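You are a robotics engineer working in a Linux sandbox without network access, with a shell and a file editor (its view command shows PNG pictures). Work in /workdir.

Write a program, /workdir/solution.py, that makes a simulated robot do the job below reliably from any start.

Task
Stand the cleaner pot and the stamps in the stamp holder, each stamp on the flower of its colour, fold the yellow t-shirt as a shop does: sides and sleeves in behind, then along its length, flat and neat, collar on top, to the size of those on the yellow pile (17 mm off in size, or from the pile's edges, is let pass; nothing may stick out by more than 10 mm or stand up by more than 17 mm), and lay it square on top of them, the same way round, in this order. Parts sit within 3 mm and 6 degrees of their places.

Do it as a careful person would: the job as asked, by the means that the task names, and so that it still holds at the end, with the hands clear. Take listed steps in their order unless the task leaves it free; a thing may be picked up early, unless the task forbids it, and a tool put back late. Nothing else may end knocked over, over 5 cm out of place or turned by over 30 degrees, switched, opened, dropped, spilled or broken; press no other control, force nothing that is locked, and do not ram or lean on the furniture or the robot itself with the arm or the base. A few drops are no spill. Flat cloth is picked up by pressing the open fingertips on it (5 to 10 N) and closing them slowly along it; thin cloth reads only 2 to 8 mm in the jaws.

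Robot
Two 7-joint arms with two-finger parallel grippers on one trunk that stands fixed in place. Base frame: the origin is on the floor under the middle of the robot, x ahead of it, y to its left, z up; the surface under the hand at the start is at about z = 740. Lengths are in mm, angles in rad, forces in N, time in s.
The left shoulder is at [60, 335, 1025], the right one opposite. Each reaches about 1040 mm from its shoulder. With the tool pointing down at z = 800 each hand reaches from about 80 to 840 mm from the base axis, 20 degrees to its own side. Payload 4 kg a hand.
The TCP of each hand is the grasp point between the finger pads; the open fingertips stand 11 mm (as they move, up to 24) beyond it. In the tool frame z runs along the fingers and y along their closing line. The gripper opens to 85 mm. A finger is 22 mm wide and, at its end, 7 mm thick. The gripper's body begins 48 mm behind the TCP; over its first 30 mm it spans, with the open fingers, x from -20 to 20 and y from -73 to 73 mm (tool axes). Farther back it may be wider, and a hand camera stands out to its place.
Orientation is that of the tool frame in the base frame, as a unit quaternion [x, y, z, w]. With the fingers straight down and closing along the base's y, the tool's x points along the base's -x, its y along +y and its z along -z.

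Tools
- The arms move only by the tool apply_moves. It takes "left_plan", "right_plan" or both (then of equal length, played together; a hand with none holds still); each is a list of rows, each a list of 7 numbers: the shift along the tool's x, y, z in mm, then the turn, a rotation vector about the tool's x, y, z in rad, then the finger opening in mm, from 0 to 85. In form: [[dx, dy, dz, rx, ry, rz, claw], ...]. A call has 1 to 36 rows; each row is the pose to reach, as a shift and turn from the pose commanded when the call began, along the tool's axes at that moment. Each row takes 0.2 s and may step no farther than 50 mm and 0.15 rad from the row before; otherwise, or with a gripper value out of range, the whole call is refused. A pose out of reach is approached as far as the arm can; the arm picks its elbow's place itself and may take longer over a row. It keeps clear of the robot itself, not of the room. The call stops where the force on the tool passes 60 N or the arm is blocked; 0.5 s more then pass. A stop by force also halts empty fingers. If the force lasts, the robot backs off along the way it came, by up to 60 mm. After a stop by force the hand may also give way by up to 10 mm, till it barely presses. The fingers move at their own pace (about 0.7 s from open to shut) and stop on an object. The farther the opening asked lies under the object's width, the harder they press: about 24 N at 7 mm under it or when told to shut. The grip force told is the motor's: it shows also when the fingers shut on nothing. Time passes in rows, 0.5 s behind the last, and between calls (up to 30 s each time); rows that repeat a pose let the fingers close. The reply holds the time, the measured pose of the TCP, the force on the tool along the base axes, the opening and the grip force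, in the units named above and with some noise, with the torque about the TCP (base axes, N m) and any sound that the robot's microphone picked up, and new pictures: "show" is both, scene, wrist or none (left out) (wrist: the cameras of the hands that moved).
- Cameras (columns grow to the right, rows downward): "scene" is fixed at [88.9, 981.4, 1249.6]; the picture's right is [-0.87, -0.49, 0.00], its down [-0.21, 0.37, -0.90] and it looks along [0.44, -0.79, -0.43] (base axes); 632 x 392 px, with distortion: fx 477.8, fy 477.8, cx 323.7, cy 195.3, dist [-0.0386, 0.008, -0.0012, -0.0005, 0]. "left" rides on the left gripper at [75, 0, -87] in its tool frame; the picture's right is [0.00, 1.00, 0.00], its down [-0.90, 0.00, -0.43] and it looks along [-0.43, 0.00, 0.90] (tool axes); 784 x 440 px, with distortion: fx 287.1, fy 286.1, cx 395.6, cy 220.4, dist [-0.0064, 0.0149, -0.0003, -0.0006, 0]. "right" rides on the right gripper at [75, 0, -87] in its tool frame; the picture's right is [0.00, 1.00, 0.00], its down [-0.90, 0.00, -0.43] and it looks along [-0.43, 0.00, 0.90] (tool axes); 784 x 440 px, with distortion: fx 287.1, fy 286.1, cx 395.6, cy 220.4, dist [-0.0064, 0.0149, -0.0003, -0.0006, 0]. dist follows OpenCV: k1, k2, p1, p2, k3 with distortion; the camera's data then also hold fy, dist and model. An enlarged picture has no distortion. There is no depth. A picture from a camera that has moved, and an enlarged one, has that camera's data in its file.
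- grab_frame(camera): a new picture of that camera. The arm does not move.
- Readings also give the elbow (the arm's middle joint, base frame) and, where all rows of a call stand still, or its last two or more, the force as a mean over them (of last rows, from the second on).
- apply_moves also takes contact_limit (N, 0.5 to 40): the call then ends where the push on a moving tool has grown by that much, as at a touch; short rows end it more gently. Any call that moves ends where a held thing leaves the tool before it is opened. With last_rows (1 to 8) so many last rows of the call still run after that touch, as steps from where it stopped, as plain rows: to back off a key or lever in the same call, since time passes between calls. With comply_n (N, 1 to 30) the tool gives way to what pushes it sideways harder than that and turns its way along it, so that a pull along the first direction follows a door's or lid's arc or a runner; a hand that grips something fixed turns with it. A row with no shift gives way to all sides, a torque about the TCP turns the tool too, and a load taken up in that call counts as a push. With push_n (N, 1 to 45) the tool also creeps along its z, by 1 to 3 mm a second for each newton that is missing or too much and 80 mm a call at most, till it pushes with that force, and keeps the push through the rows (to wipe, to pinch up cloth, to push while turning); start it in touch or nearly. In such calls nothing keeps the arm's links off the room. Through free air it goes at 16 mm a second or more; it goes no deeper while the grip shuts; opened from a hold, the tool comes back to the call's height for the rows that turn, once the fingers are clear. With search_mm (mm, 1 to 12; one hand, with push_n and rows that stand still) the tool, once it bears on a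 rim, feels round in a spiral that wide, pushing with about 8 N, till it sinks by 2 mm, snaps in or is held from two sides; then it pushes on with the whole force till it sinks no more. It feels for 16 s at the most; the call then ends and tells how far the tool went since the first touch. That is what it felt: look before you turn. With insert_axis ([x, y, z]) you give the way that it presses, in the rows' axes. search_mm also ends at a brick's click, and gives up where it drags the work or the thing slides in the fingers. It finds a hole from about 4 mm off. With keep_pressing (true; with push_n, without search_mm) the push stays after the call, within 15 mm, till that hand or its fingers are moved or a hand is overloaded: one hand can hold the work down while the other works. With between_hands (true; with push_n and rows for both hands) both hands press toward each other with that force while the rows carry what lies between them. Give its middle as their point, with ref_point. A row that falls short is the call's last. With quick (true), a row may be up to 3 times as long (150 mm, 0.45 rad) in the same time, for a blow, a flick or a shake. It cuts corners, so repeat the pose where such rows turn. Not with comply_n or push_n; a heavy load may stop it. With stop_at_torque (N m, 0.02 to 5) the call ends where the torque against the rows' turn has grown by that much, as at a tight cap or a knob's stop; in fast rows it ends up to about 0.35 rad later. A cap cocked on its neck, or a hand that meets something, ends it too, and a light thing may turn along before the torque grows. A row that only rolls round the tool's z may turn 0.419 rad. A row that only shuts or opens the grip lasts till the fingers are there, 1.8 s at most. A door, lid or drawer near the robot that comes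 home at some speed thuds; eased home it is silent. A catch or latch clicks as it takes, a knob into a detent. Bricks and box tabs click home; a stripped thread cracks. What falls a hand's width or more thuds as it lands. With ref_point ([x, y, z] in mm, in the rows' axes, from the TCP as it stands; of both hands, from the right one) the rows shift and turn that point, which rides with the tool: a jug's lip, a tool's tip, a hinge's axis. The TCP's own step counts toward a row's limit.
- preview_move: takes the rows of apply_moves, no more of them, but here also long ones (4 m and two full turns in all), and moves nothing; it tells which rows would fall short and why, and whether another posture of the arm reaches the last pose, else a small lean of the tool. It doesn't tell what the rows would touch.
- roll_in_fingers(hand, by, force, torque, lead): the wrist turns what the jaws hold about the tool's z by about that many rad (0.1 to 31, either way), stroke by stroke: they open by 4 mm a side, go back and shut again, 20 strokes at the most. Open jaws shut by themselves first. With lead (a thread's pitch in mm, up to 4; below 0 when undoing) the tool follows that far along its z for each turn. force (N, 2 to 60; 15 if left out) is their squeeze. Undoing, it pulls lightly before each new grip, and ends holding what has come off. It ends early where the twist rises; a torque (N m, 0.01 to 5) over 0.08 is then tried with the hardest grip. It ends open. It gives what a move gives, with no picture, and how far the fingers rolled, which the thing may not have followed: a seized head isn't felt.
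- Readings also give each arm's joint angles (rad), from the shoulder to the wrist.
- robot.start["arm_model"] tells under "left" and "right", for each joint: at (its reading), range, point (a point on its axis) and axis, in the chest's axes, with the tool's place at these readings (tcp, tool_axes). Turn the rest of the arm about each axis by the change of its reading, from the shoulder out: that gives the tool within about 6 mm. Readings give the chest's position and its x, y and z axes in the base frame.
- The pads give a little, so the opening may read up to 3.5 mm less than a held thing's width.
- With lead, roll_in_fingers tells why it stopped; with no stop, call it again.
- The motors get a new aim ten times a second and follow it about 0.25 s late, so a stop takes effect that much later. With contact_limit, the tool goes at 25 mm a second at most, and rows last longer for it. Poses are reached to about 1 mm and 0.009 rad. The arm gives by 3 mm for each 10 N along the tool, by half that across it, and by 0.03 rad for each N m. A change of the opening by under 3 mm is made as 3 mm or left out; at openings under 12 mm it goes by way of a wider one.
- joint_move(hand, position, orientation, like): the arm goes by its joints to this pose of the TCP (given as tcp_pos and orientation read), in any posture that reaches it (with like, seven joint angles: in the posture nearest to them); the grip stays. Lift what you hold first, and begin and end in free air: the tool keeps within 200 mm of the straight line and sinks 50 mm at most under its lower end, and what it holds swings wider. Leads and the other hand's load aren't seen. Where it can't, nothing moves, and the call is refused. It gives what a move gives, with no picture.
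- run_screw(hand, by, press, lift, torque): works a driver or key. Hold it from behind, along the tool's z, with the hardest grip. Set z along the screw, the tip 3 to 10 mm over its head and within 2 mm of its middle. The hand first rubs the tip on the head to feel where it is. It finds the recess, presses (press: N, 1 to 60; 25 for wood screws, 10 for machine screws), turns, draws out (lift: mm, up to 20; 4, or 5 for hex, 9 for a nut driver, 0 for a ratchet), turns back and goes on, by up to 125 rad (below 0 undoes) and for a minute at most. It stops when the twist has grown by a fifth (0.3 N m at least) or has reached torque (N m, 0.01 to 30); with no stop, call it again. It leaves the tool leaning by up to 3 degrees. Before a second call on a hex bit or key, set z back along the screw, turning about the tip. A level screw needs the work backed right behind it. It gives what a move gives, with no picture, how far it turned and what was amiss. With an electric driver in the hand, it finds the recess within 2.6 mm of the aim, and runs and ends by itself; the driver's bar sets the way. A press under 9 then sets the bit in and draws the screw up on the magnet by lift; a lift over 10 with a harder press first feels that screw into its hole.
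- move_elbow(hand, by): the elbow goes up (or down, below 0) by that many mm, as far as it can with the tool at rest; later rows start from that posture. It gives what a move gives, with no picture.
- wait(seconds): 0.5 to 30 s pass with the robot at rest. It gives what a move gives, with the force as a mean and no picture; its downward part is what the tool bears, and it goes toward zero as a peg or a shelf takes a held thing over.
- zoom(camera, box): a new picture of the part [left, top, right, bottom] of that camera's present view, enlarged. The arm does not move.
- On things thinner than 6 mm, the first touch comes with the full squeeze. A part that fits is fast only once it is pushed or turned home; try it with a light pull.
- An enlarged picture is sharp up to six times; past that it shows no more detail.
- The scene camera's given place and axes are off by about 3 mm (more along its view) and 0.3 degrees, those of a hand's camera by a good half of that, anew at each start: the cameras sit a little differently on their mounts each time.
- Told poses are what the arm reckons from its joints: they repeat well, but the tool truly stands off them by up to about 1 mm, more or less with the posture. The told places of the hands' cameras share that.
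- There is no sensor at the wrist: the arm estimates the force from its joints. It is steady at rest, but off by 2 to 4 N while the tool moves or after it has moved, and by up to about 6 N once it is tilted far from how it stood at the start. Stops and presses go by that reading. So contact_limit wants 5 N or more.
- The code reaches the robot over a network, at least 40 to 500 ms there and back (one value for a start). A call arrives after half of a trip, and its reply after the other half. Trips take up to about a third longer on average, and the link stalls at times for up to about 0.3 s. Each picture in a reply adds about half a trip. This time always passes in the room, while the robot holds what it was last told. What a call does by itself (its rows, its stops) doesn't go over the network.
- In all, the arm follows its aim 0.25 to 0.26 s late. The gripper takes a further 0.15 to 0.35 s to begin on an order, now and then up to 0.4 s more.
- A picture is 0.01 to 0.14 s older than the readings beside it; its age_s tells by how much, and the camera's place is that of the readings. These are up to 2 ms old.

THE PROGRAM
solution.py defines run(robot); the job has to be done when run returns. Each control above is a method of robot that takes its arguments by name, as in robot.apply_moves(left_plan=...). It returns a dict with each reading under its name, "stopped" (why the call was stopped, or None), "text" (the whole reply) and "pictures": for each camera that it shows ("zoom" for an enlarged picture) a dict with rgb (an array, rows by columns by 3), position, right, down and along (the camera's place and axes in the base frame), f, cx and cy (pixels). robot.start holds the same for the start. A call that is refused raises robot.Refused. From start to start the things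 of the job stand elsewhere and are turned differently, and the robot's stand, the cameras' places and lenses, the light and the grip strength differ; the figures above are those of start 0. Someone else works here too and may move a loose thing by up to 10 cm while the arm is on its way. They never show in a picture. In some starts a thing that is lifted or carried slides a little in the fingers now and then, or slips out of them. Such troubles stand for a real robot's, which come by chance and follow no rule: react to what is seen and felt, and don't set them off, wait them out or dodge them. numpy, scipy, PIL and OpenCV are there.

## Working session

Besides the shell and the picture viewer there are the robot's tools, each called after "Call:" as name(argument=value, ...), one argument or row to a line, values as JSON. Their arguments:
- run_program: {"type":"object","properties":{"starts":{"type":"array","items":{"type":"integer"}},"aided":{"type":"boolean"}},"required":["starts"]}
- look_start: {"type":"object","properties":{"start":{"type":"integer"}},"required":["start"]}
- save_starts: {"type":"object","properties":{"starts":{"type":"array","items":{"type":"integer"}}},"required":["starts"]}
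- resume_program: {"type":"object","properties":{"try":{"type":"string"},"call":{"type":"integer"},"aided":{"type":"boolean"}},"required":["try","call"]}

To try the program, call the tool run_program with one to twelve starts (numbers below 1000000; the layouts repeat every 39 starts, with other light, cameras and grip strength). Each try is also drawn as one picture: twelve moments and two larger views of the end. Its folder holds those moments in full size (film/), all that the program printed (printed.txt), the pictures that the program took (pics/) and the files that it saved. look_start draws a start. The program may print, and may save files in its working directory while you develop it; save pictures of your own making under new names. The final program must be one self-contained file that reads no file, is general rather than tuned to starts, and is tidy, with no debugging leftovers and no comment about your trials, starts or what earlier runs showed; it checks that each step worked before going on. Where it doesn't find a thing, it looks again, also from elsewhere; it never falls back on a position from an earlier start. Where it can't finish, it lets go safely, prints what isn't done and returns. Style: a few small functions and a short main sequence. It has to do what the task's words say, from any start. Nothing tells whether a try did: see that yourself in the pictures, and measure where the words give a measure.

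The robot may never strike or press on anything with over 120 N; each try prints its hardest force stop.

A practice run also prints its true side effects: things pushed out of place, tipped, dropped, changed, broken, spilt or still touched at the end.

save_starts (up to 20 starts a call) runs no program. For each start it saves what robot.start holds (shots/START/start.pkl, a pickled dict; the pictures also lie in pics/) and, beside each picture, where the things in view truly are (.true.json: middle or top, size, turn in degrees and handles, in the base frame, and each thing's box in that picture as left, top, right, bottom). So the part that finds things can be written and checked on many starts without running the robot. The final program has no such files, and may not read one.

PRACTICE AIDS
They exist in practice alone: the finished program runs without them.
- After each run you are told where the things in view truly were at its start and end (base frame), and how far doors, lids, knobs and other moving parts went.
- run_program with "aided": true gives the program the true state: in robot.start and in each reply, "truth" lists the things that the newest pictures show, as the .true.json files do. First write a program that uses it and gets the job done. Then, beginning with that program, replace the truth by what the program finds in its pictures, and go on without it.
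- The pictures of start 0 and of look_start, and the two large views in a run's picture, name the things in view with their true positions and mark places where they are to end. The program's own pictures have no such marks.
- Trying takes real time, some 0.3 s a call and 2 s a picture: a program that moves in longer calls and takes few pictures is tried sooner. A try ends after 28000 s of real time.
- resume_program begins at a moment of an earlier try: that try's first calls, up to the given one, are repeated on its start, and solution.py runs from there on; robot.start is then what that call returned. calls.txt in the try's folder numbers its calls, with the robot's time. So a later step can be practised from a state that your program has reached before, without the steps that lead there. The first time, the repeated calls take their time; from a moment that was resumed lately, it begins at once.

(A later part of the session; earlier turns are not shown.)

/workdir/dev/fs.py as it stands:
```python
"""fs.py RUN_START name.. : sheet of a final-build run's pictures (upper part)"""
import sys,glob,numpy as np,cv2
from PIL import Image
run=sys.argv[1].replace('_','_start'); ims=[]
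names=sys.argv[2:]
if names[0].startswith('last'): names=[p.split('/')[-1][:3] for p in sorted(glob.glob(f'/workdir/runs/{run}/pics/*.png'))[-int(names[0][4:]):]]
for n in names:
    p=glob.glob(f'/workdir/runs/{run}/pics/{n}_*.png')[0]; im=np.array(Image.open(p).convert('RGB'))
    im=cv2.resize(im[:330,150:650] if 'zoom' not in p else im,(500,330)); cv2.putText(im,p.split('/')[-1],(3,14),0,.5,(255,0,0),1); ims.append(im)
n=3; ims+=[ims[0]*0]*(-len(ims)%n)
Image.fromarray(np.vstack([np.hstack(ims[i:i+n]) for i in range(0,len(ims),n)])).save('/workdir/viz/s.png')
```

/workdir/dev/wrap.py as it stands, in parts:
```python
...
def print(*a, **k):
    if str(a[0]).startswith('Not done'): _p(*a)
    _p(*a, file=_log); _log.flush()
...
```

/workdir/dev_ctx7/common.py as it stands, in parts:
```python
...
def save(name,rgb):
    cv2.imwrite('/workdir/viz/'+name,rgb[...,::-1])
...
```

View /workdir/viz/s.png

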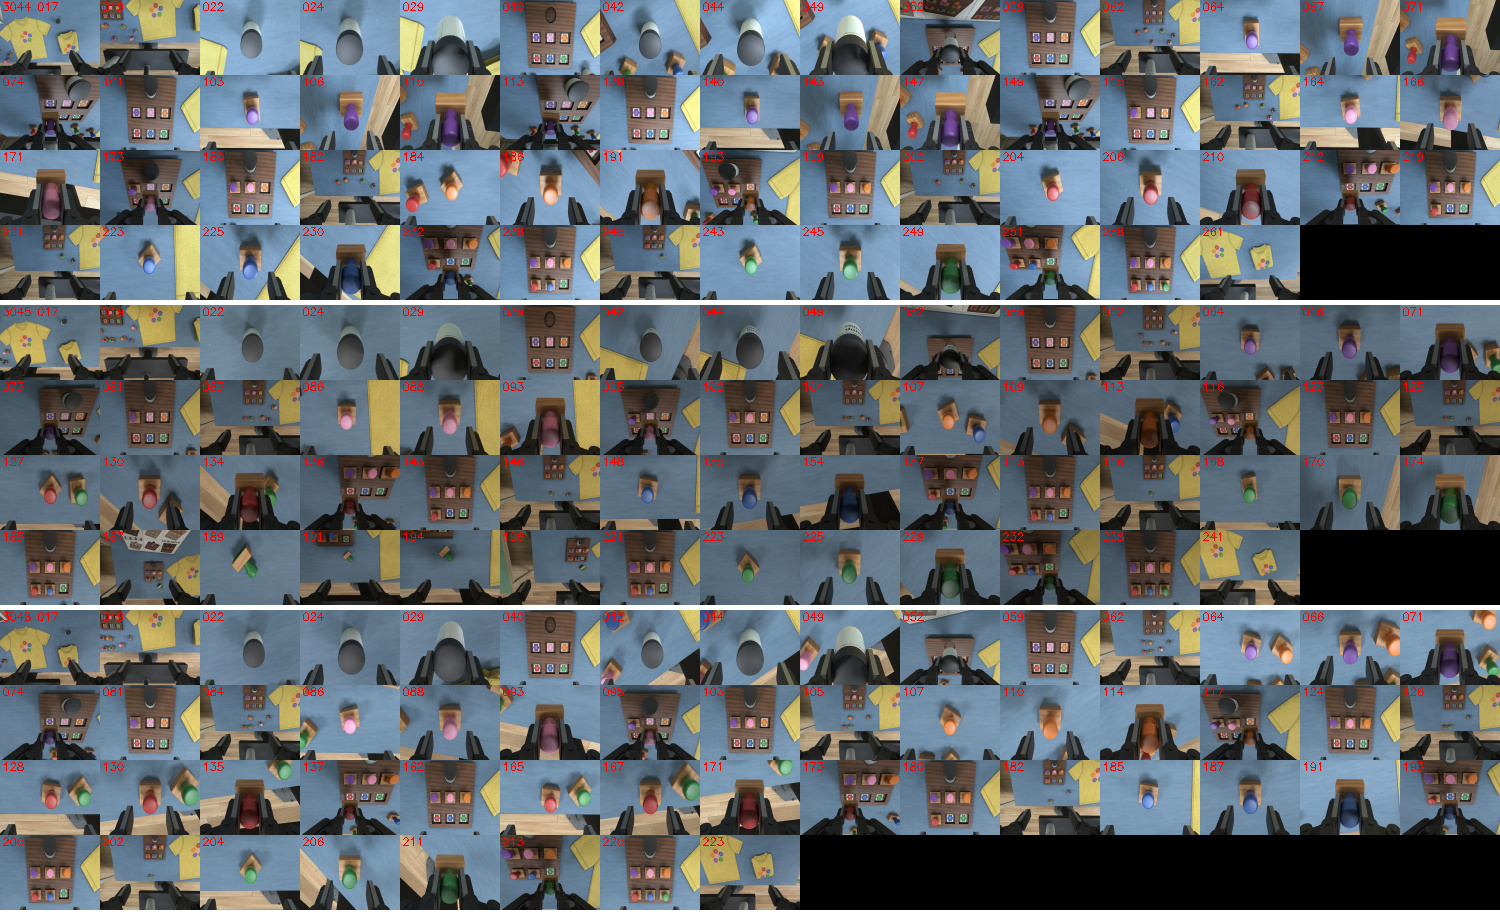

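View /workdir/viz/s2.png

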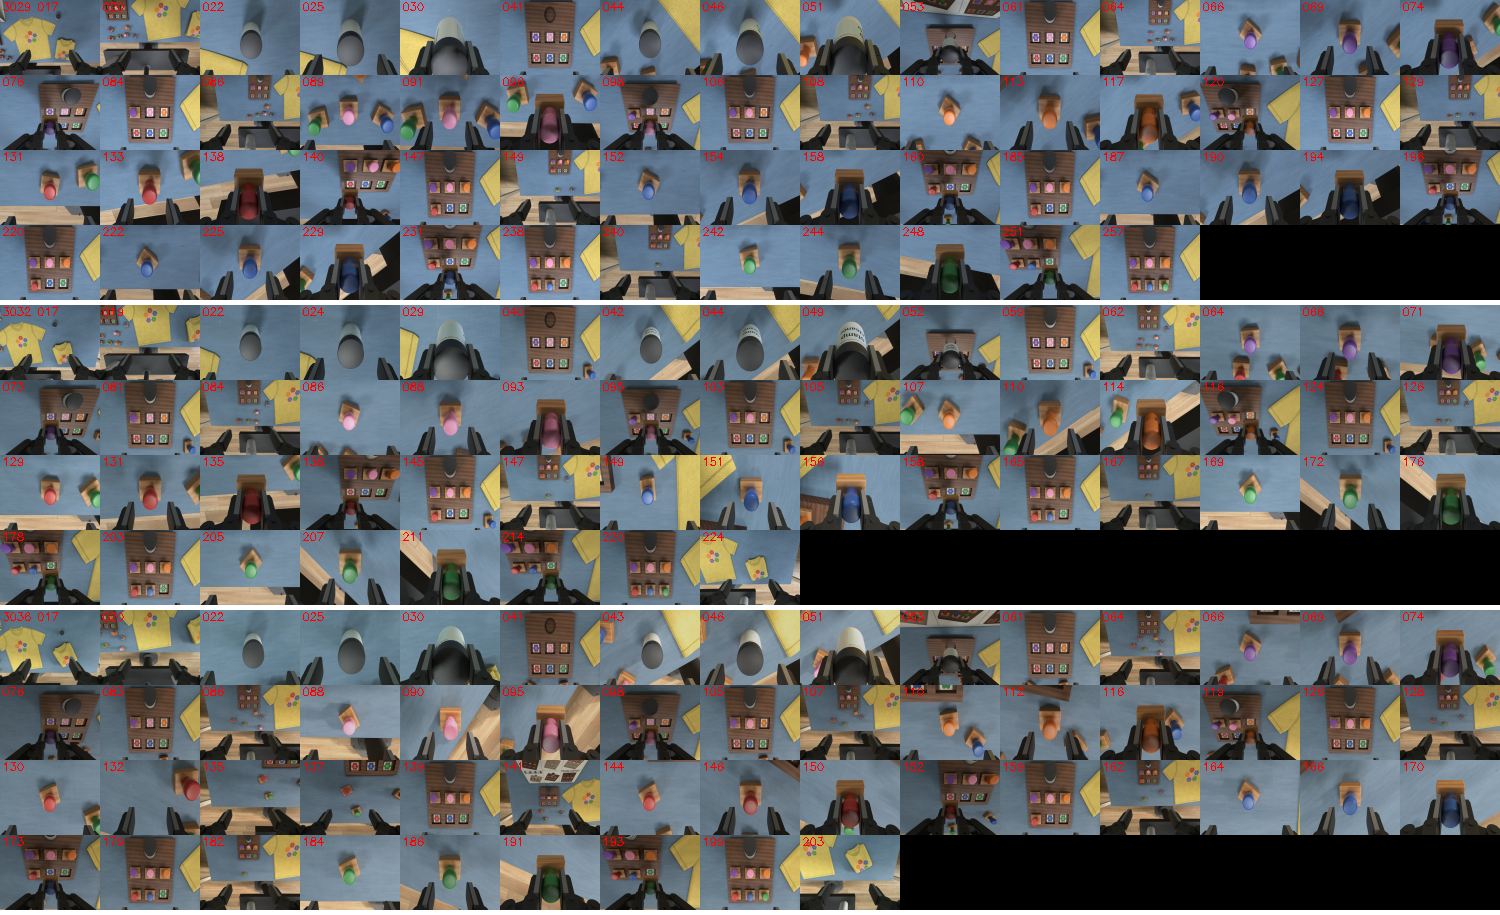

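View /workdir/viz/s3.png

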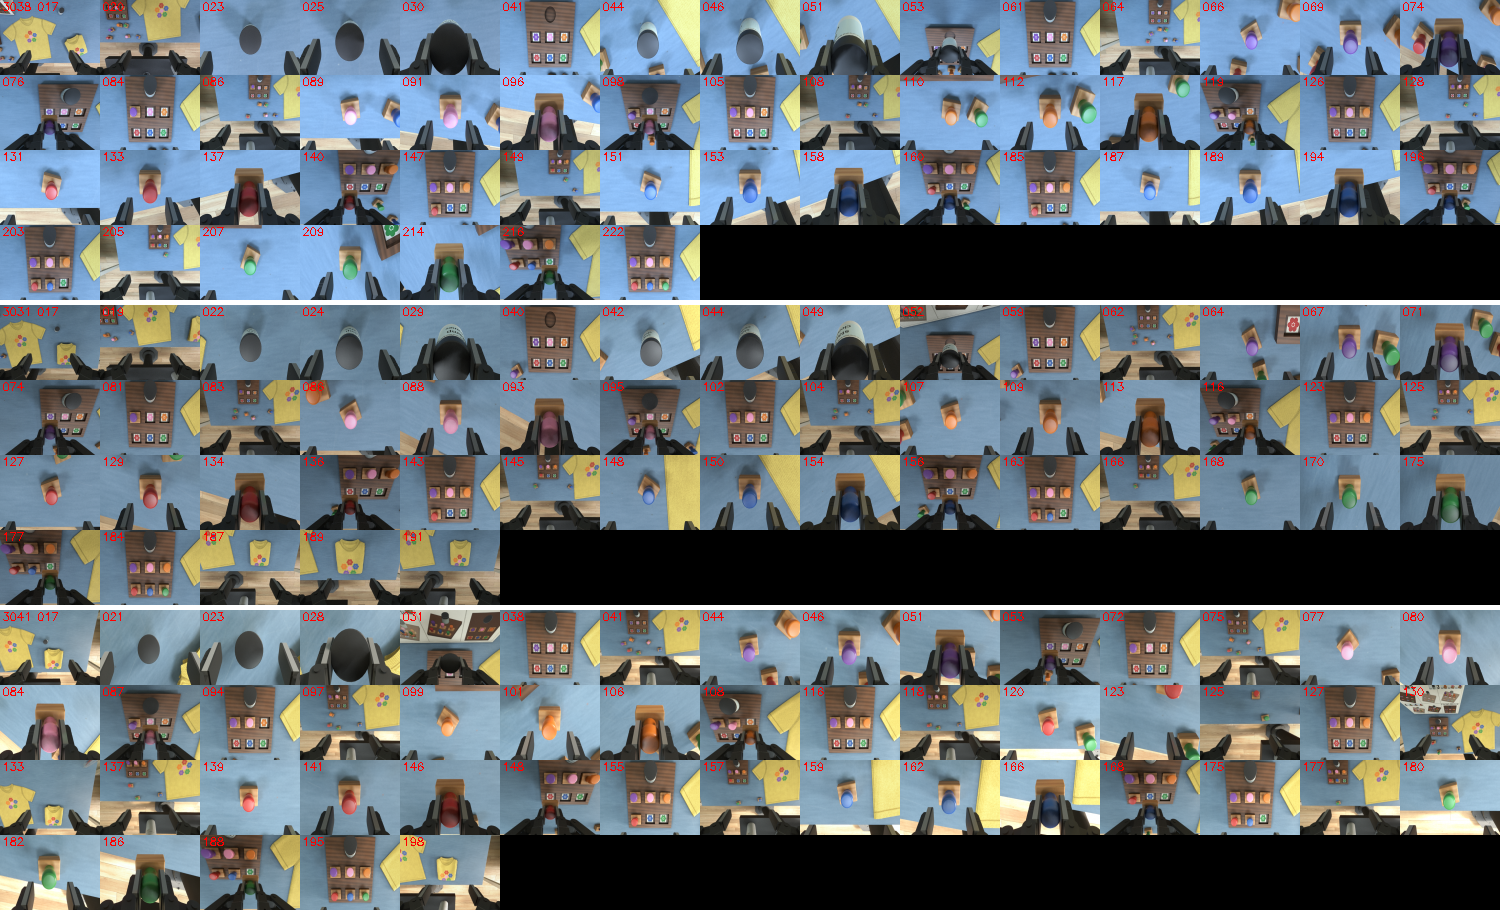

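```bash
cd /workdir && python3 dev/fs.py 051_3031 last12 && python3 - <<'EOF'
from PIL import Image
im=Image.open('/workdir/viz/s.png'); im.resize((im.width*2//3,im.height*2//3)).save('/workdir/viz/s.png')
EOF
cmp solution.py dev_ctx10/solution.py && cat > solution.py <<'EOF'
def run(robot):
    for camera in ("scene", "right"):
        for t in robot.grab_frame(camera=camera)["truth"]:
            if "t-shirt" in t["name"]:
                print(camera, t)
EOF
tail -4 runs/052_start3047/calls.txt; tail -4 runs/052_start3044/calls.txt; tail -4 runs/051_start3031/calls.txt; ls runs/052_start3047/pics | tail -4; ls runs/052_start3044/pics | tail -4;  ls runs/051_start3031/pics | tail -4
```

```text
237 501.4 s apply_moves
238 504.2 s apply_moves
239 504.5 s zoom
240 506.8 s apply_moves
316 550.9 s apply_moves
317 554.2 s apply_moves
318 554.3 s zoom
319 556.8 s apply_moves
266 508.8 s apply_moves
267 512.9 s apply_moves
268 513.0 s zoom
269 515.8 s apply_moves
278_right.json
278_right.png
281_zoom.json
281_zoom.png
360_right.json
360_right.png
363_zoom.json
363_zoom.png
307_right.json
307_right.png
310_zoom.json
310_zoom.png
```

View /workdir/viz/s.png

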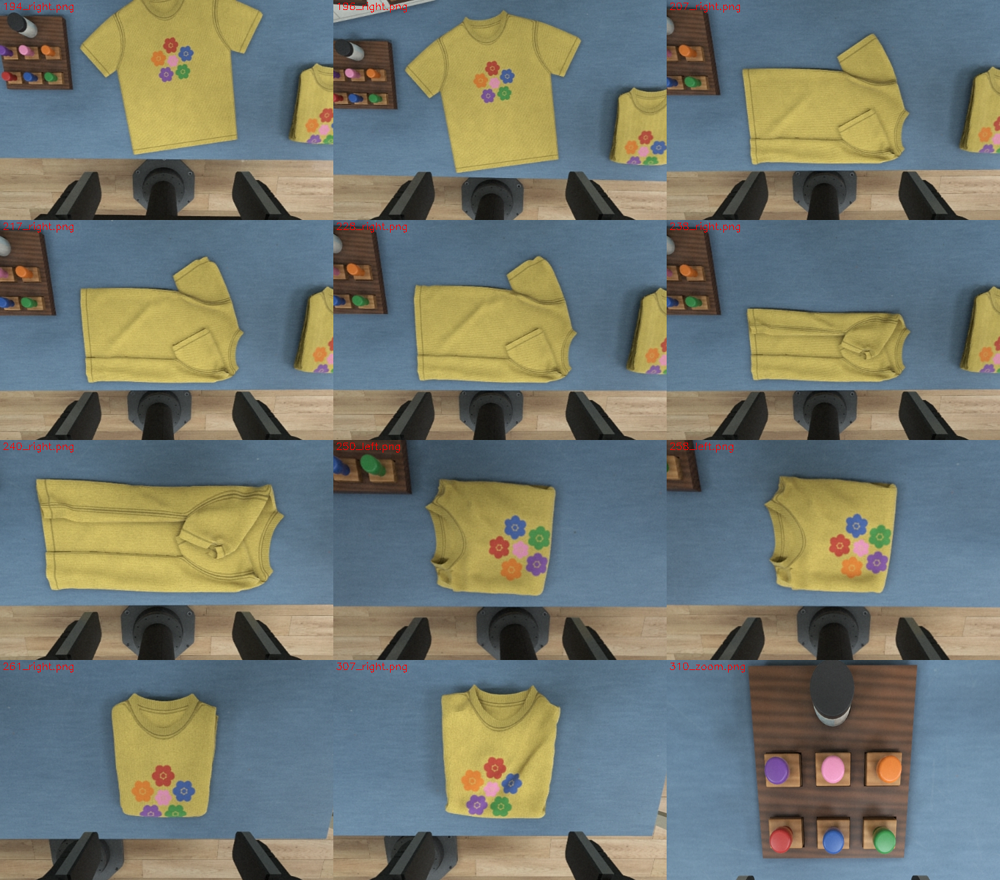

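Call:
resume_program(
  try="052_start3047",
  call=240,
  aided=true,
)

```text
start 3047: the program ran to its end; ended at 508 s after 2 calls; force stops 0; side effects: none; picture: runs/053_start3047/film.png
truly, at the start (base frame, mm): red fabric stamp middle [333.0, 562.0, 764.0], turned -87.0 degrees; blue fabric stamp middle [400.0, 339.0, 764.0], turned -100.0 degrees; green fabric stamp middle [307.0, 460.0, 764.0], turned -136.0 degrees; purple fabric stamp middle [502.0, 587.0, 764.0], turned -67.0 degrees; pink fabric stamp middle [317.0, 256.0, 764.0], turned -105.0 degrees; orange fabric stamp middle [371.0, 403.0, 764.0], turned -89.0 degrees; cleaner pot middle [621.0, -222.0, 769.0], turned -86.0 degrees; yellow t-shirt middle [526.0, 51.0, 742.0], its own corners (two of the hem, then the upper outer ends) [[271.0, 179.0, 742.0], [323.0, -150.0, 742.0], [679.0, -180.0, 743.0], [600.0, 318.0, 743.0]], the middle of its top edge [726.0, 83.0, 742.0], 100% lying open; stamp holder middle [571.0, 450.0, 751.0], turned -90.0 degrees; leaflet middle [824.0, 478.0, 873.0], turned -98.0 degrees; folded yellow t-shirt middle [414.0, -280.0, 771.0], turned -85.0 degrees; folded yellow t-shirt middle [416.0, -285.0, 750.0], turned -88.0 degrees
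truly, at the end (base frame, mm): red fabric stamp middle [505.0, 508.0, 777.0], turned -90.0 degrees; blue fabric stamp middle [507.0, 450.0, 777.0], turned -90.0 degrees; green fabric stamp middle [506.0, 393.0, 777.0], turned -90.0 degrees; purple fabric stamp middle [572.0, 507.0, 777.0], turned -90.0 degrees; pink fabric stamp middle [572.0, 451.0, 777.0], turned -90.0 degrees; orange fabric stamp middle [572.0, 393.0, 777.0], turned -90.0 degrees; cleaner pot middle [634.0, 451.0, 782.0], turned -42.0 degrees; yellow t-shirt middle [408.0, -281.0, 793.0], its own corners (two of the hem, then the upper outer ends) [[493.0, -241.0, 786.0], [497.0, -301.0, 789.0], [424.0, -252.0, 791.0], [461.0, -317.0, 795.0]], the middle of its top edge [520.0, -272.0, 783.0], 28% lying open; stamp holder middle [571.0, 450.0, 751.0], turned -90.0 degrees; folded yellow t-shirt middle [414.0, -280.0, 771.0], turned -85.0 degrees; folded yellow t-shirt middle [416.0, -285.0, 750.0], turned -88.0 degrees
scene {'name': 'yellow t-shirt', 'centre': [408.0, -281.0, 793.0], 'corners': [[516.0, -357.0, 804.0], [501.0, -175.0, 793.0], [299.0, -203.0, 797.0], [321.0, -378.0, 792.0]], 'top_z': 811.0, 'own_corners': [[493.0, -241.0, 786.0], [497.0, -301.0, 789.0], [424.0, -252.0, 791.0], [461.0, -317.0, 795.0]], 'lies_open': 0.28, 'neck': [520.0, -272.0, 783.0]}
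scene {'name': 'folded yellow t-shirt', 'centre': [414.0, -280.0, 771.0], 'size': [189.0, 229.0, 21.0], 'yaw': -85.0, 'tilt': 0, 'foot_top_z': [761.0, 782.0]}
scene {'name': 'folded yellow t-shirt', 'centre': [416.0, -285.0, 750.0], 'size': [189.0, 229.0, 21.0], 'yaw': -88.0, 'tilt': 0, 'foot_top_z': [738.0, 762.0]}
right {'name': 'yellow t-shirt', 'centre': [408.0, -281.0, 793.0], 'corners': [[516.0, -357.0, 804.0], [501.0, -175.0, 793.0], [299.0, -203.0, 797.0], [321.0, -378.0, 792.0]], 'top_z': 811.0, 'own_corners': [[493.0, -241.0, 786.0], [497.0, -301.0, 789.0], [424.0, -252.0, 791.0], [461.0, -317.0, 795.0]], 'lies_open': 0.28, 'neck': [520.0, -272.0, 783.0]}
right {'name': 'folded yellow t-shirt', 'centre': [414.0, -280.0, 771.0], 'size': [189.0, 229.0, 21.0], 'yaw': -85.0, 'tilt': 0, 'foot_top_z': [761.0, 782.0]}
right {'name': 'folded yellow t-shirt', 'centre': [416.0, -285.0, 750.0], 'size': [189.0, 229.0, 21.0], 'yaw': -88.0, 'tilt': 0, 'foot_top_z': [738.0, 762.0]}
```

Call:
resume_program(
  try="052_start3044",
  call=319,
  aided=true,
)

```text
start 3044: the program ran to its end; ended at 557 s after 2 calls; force stops 0; side effects: none; picture: runs/054_start3044/film.png
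truly, at the start (base frame, mm): red fabric stamp middle [399.0, 452.0, 764.0], turned -70.0 degrees; blue fabric stamp middle [368.0, 104.0, 764.0], turned -48.0 degrees; green fabric stamp middle [411.0, 216.0, 764.0], turned -56.0 degrees; purple fabric stamp middle [299.0, 316.0, 764.0], turned -177.0 degrees; pink fabric stamp middle [299.0, 139.0, 764.0], turned -81.0 degrees; orange fabric stamp middle [419.0, 373.0, 764.0], turned -49.0 degrees; cleaner pot middle [698.0, -400.0, 769.0], turned -105.0 degrees; yellow t-shirt middle [526.0, -99.0, 742.0], its own corners (two of the hem, then the upper outer ends) [[271.0, 29.0, 742.0], [323.0, -300.0, 742.0], [679.0, -330.0, 743.0], [600.0, 168.0, 743.0]], the middle of its top edge [726.0, -67.0, 742.0], 100% lying open; stamp holder middle [571.0, 300.0, 751.0], turned -90.0 degrees; leaflet middle [791.0, 310.0, 873.0], turned -92.0 degrees; folded yellow t-shirt middle [499.0, -511.0, 771.0], turned -75.0 degrees; folded yellow t-shirt middle [501.0, -513.0, 750.0], turned -78.0 degrees
truly, at the end (base frame, mm): red fabric stamp middle [506.0, 358.0, 777.0], turned -90.0 degrees; blue fabric stamp middle [506.0, 300.0, 777.0], turned -90.0 degrees; green fabric stamp middle [506.0, 242.0, 777.0], turned -90.0 degrees; purple fabric stamp middle [572.0, 358.0, 777.0], turned -89.0 degrees; pink fabric stamp middle [572.0, 301.0, 777.0], turned -90.0 degrees; orange fabric stamp middle [572.0, 242.0, 777.0], turned -90.0 degrees; cleaner pot middle [633.0, 300.0, 782.0], turned -24.0 degrees; yellow t-shirt middle [497.0, -515.0, 792.0], its own corners (two of the hem, then the upper outer ends) [[578.0, -452.0, 788.0], [578.0, -514.0, 793.0], [520.0, -485.0, 787.0], [544.0, -543.0, 800.0]], the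 middle of its top edge [610.0, -489.0, 783.0], 29% lying open; folded yellow t-shirt middle [499.0, -511.0, 771.0], turned -75.0 degrees; folded yellow t-shirt middle [501.0, -513.0, 750.0], turned -78.0 degrees; stamp holder middle [571.0, 300.0, 751.0], turned -90.0 degrees
scene {'name': 'yellow t-shirt', 'centre': [497.0, -515.0, 792.0], 'corners': [[618.0, -578.0, 790.0], [571.0, -397.0, 800.0], [381.0, -458.0, 799.0], [428.0, -626.0, 794.0]], 'top_z': 814.0, 'own_corners': [[578.0, -452.0, 788.0], [578.0, -514.0, 793.0], [520.0, -485.0, 787.0], [544.0, -543.0, 800.0]], 'lies_open': 0.29, 'neck': [610.0, -489.0, 783.0]}
scene {'name': 'folded yellow t-shirt', 'centre': [499.0, -511.0, 771.0], 'size': [189.0, 229.0, 21.0], 'yaw': -75.0, 'tilt': 0, 'foot_top_z': [761.0, 782.0]}
scene {'name': 'folded yellow t-shirt', 'centre': [501.0, -513.0, 750.0], 'size': [189.0, 229.0, 21.0], 'yaw': -78.0, 'tilt': 0, 'foot_top_z': [738.0, 762.0]}
right {'name': 'yellow t-shirt', 'centre': [497.0, -515.0, 792.0], 'corners': [[618.0, -578.0, 790.0], [571.0, -397.0, 800.0], [381.0, -458.0, 799.0], [428.0, -626.0, 794.0]], 'top_z': 814.0, 'own_corners': [[578.0, -452.0, 788.0], [578.0, -514.0, 793.0], [520.0, -485.0, 787.0], [544.0, -543.0, 800.0]], 'lies_open': 0.29, 'neck': [610.0, -489.0, 783.0]}
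right {'name': 'folded yellow t-shirt', 'centre': [499.0, -511.0, 771.0], 'size': [189.0, 229.0, 21.0], 'yaw': -75.0, 'tilt': 0, 'foot_top_z': [761.0, 782.0]}
right {'name': 'folded yellow t-shirt', 'centre': [501.0, -513.0, 750.0], 'size': [189.0, 229.0, 21.0], 'yaw': -78.0, 'tilt': 0, 'foot_top_z': [738.0, 762.0]}
```

Call:
resume_program(
  try="051_start3031",
  call=269,
  aided=true,
)

```text
start 3031: the program ran to its end; ended at 516 s after 2 calls; force stops 0; side effects: none; picture: runs/055_start3031/film.png
truly, at the start (base frame, mm): red fabric stamp middle [493.0, 490.0, 764.0], turned -74.0 degrees; blue fabric stamp middle [552.0, 140.0, 764.0], turned -121.0 degrees; green fabric stamp middle [560.0, 472.0, 764.0], turned -161.0 degrees; purple fabric stamp middle [626.0, 496.0, 764.0], turned 28.0 degrees; pink fabric stamp middle [491.0, 304.0, 764.0], turned -63.0 degrees; orange fabric stamp middle [528.0, 370.0, 764.0], turned -75.0 degrees; cleaner pot middle [815.0, -393.0, 769.0], turned 60.0 degrees; yellow t-shirt middle [676.0, -49.0, 742.0], its own corners (two of the hem, then the upper outer ends) [[421.0, 79.0, 742.0], [473.0, -250.0, 742.0], [829.0, -281.0, 743.0], [750.0, 218.0, 743.0]], the middle of its top edge [876.0, -17.0, 742.0], 100% lying open; stamp holder middle [721.0, 350.0, 751.0], turned -90.0 degrees
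truly, at the end (base frame, mm): red fabric stamp middle [654.0, 409.0, 777.0], turned -90.0 degrees; blue fabric stamp middle [653.0, 350.0, 777.0], turned -90.0 degrees; green fabric stamp middle [653.0, 293.0, 777.0], turned -90.0 degrees; purple fabric stamp middle [719.0, 409.0, 777.0], turned 90.0 degrees; pink fabric stamp middle [720.0, 350.0, 777.0], turned -90.0 degrees; orange fabric stamp middle [720.0, 292.0, 777.0], turned -90.0 degrees; cleaner pot middle [781.0, 351.0, 782.0], turned 136.0 degrees; yellow t-shirt middle [574.0, -488.0, 792.0], its own corners (two of the hem, then the upper outer ends) [[665.0, -457.0, 787.0], [650.0, -542.0, 791.0], [601.0, -478.0, 787.0], [621.0, -524.0, 796.0]], the middle of its top edge [690.0, -495.0, 783.0], 30% lying open; folded yellow t-shirt middle [579.0, -487.0, 771.0], turned -91.0 degrees; folded yellow t-shirt middle [578.0, -497.0, 750.0], turned -93.0 degrees
scene {'name': 'yellow t-shirt', 'centre': [574.0, -488.0, 792.0], 'corners': [[687.0, -391.0, 790.0], [484.0, -385.0, 798.0], [468.0, -572.0, 791.0], [668.0, -596.0, 787.0]], 'top_z': 815.0, 'own_corners': [[665.0, -457.0, 787.0], [650.0, -542.0, 791.0], [601.0, -478.0, 787.0], [621.0, -524.0, 796.0]], 'lies_open': 0.3, 'neck': [690.0, -495.0, 783.0]}
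scene {'name': 'folded yellow t-shirt', 'centre': [579.0, -487.0, 771.0], 'size': [189.0, 229.0, 21.0], 'yaw': -91.0, 'tilt': 0, 'foot_top_z': [761.0, 782.0]}
scene {'name': 'folded yellow t-shirt', 'centre': [578.0, -497.0, 750.0], 'size': [189.0, 229.0, 21.0], 'yaw': -93.0, 'tilt': 0, 'foot_top_z': [738.0, 762.0]}
right {'name': 'yellow t-shirt', 'centre': [574.0, -488.0, 792.0], 'corners': [[687.0, -391.0, 790.0], [484.0, -385.0, 798.0], [468.0, -572.0, 791.0], [668.0, -596.0, 787.0]], 'top_z': 815.0, 'own_corners': [[665.0, -457.0, 787.0], [650.0, -542.0, 791.0], [601.0, -478.0, 787.0], [621.0, -524.0, 796.0]], 'lies_open': 0.3, 'neck': [690.0, -495.0, 783.0]}
right {'name': 'folded yellow t-shirt', 'centre': [579.0, -487.0, 771.0], 'size': [189.0, 229.0, 21.0], 'yaw': -91.0, 'tilt': 0, 'foot_top_z': [761.0, 782.0]}
right {'name': 'folded yellow t-shirt', 'centre': [578.0, -497.0, 750.0], 'size': [189.0, 229.0, 21.0], 'yaw': -93.0, 'tilt': 0, 'foot_top_z': [738.0, 762.0]}
```

```bash
cd /workdir && cp dev_ctx10/solution.py solution.py && cmp solution.py runs/052_start3050/solution.py && echo same; grep -n "#" solution.py | cut -c1-150; grep -n "open(\|truth\|pickle\|imwrite\|\.save\|print(" solution.py | grep -v "fit_print" | cut -c1-140; python3 -m pyflakes solution.py; wc -l solution.py
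```

```text
same
18:FINGER, WRIST = 24.0, 309.0  # from the TCP to the shut fingertips and to the wrist joint
20:EASY_REACH, FULL_REACH = 715, 728  # from the shoulder to the wrist
21:EYE, SIGHT = np.array([75.0, 0.0, -111.0]), np.array([-0.2, 0.0, 0.98])  # from the fingertips, in tool axes
23:TABLE, CLEAR = 740.0, 850.0  # heights of the table and of free air above what stands on it
30:# ---------------------------------------------------------------- poses and arms
270:# ---------------------------------------------------------------- seeing
285:VIVID = dict(red=(0.4, 0.25), orange=(0.62, 0.38), green=(0.25, 0.15),  # least saturation, least chroma
457:# ---------------------------------------------------------------- finding the holder, the pot and the stamps
462:POT_POCKET, POCKETS = (62, 0), [(u, v) for u in (0, -66) for v in (58, 0, -58)]  # from the holder's middle
580:# ---------------------------------------------------------------- finding and measuring the t-shirt and the pile
585:PRINT = {330: (0, 0), 5: (42, 0), 27: (13, 40), 228: (13, -40), 286: (-34, 25), 112: (-34, -25)}  # the printed flowers, by hue
648:# ---------------------------------------------------------------- filling the holder
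930:# ---------------------------------------------------------------- folding the t-shirt
932:FIRST_FOLD = 99  # from the t-shirt's middle line
933:WIDTH, LENGTH = 186, 220  # of the folded t-shirt
1133:# ---------------------------------------------------------------- laying it on the pile
1252:# ---------------------------------------------------------------- the job
1278:        print("Done.")
1280:        print(f"Not done: {', '.join(to_do)} ({reason})")
1281 solution.py
python3.13: No module named pyflakes
```

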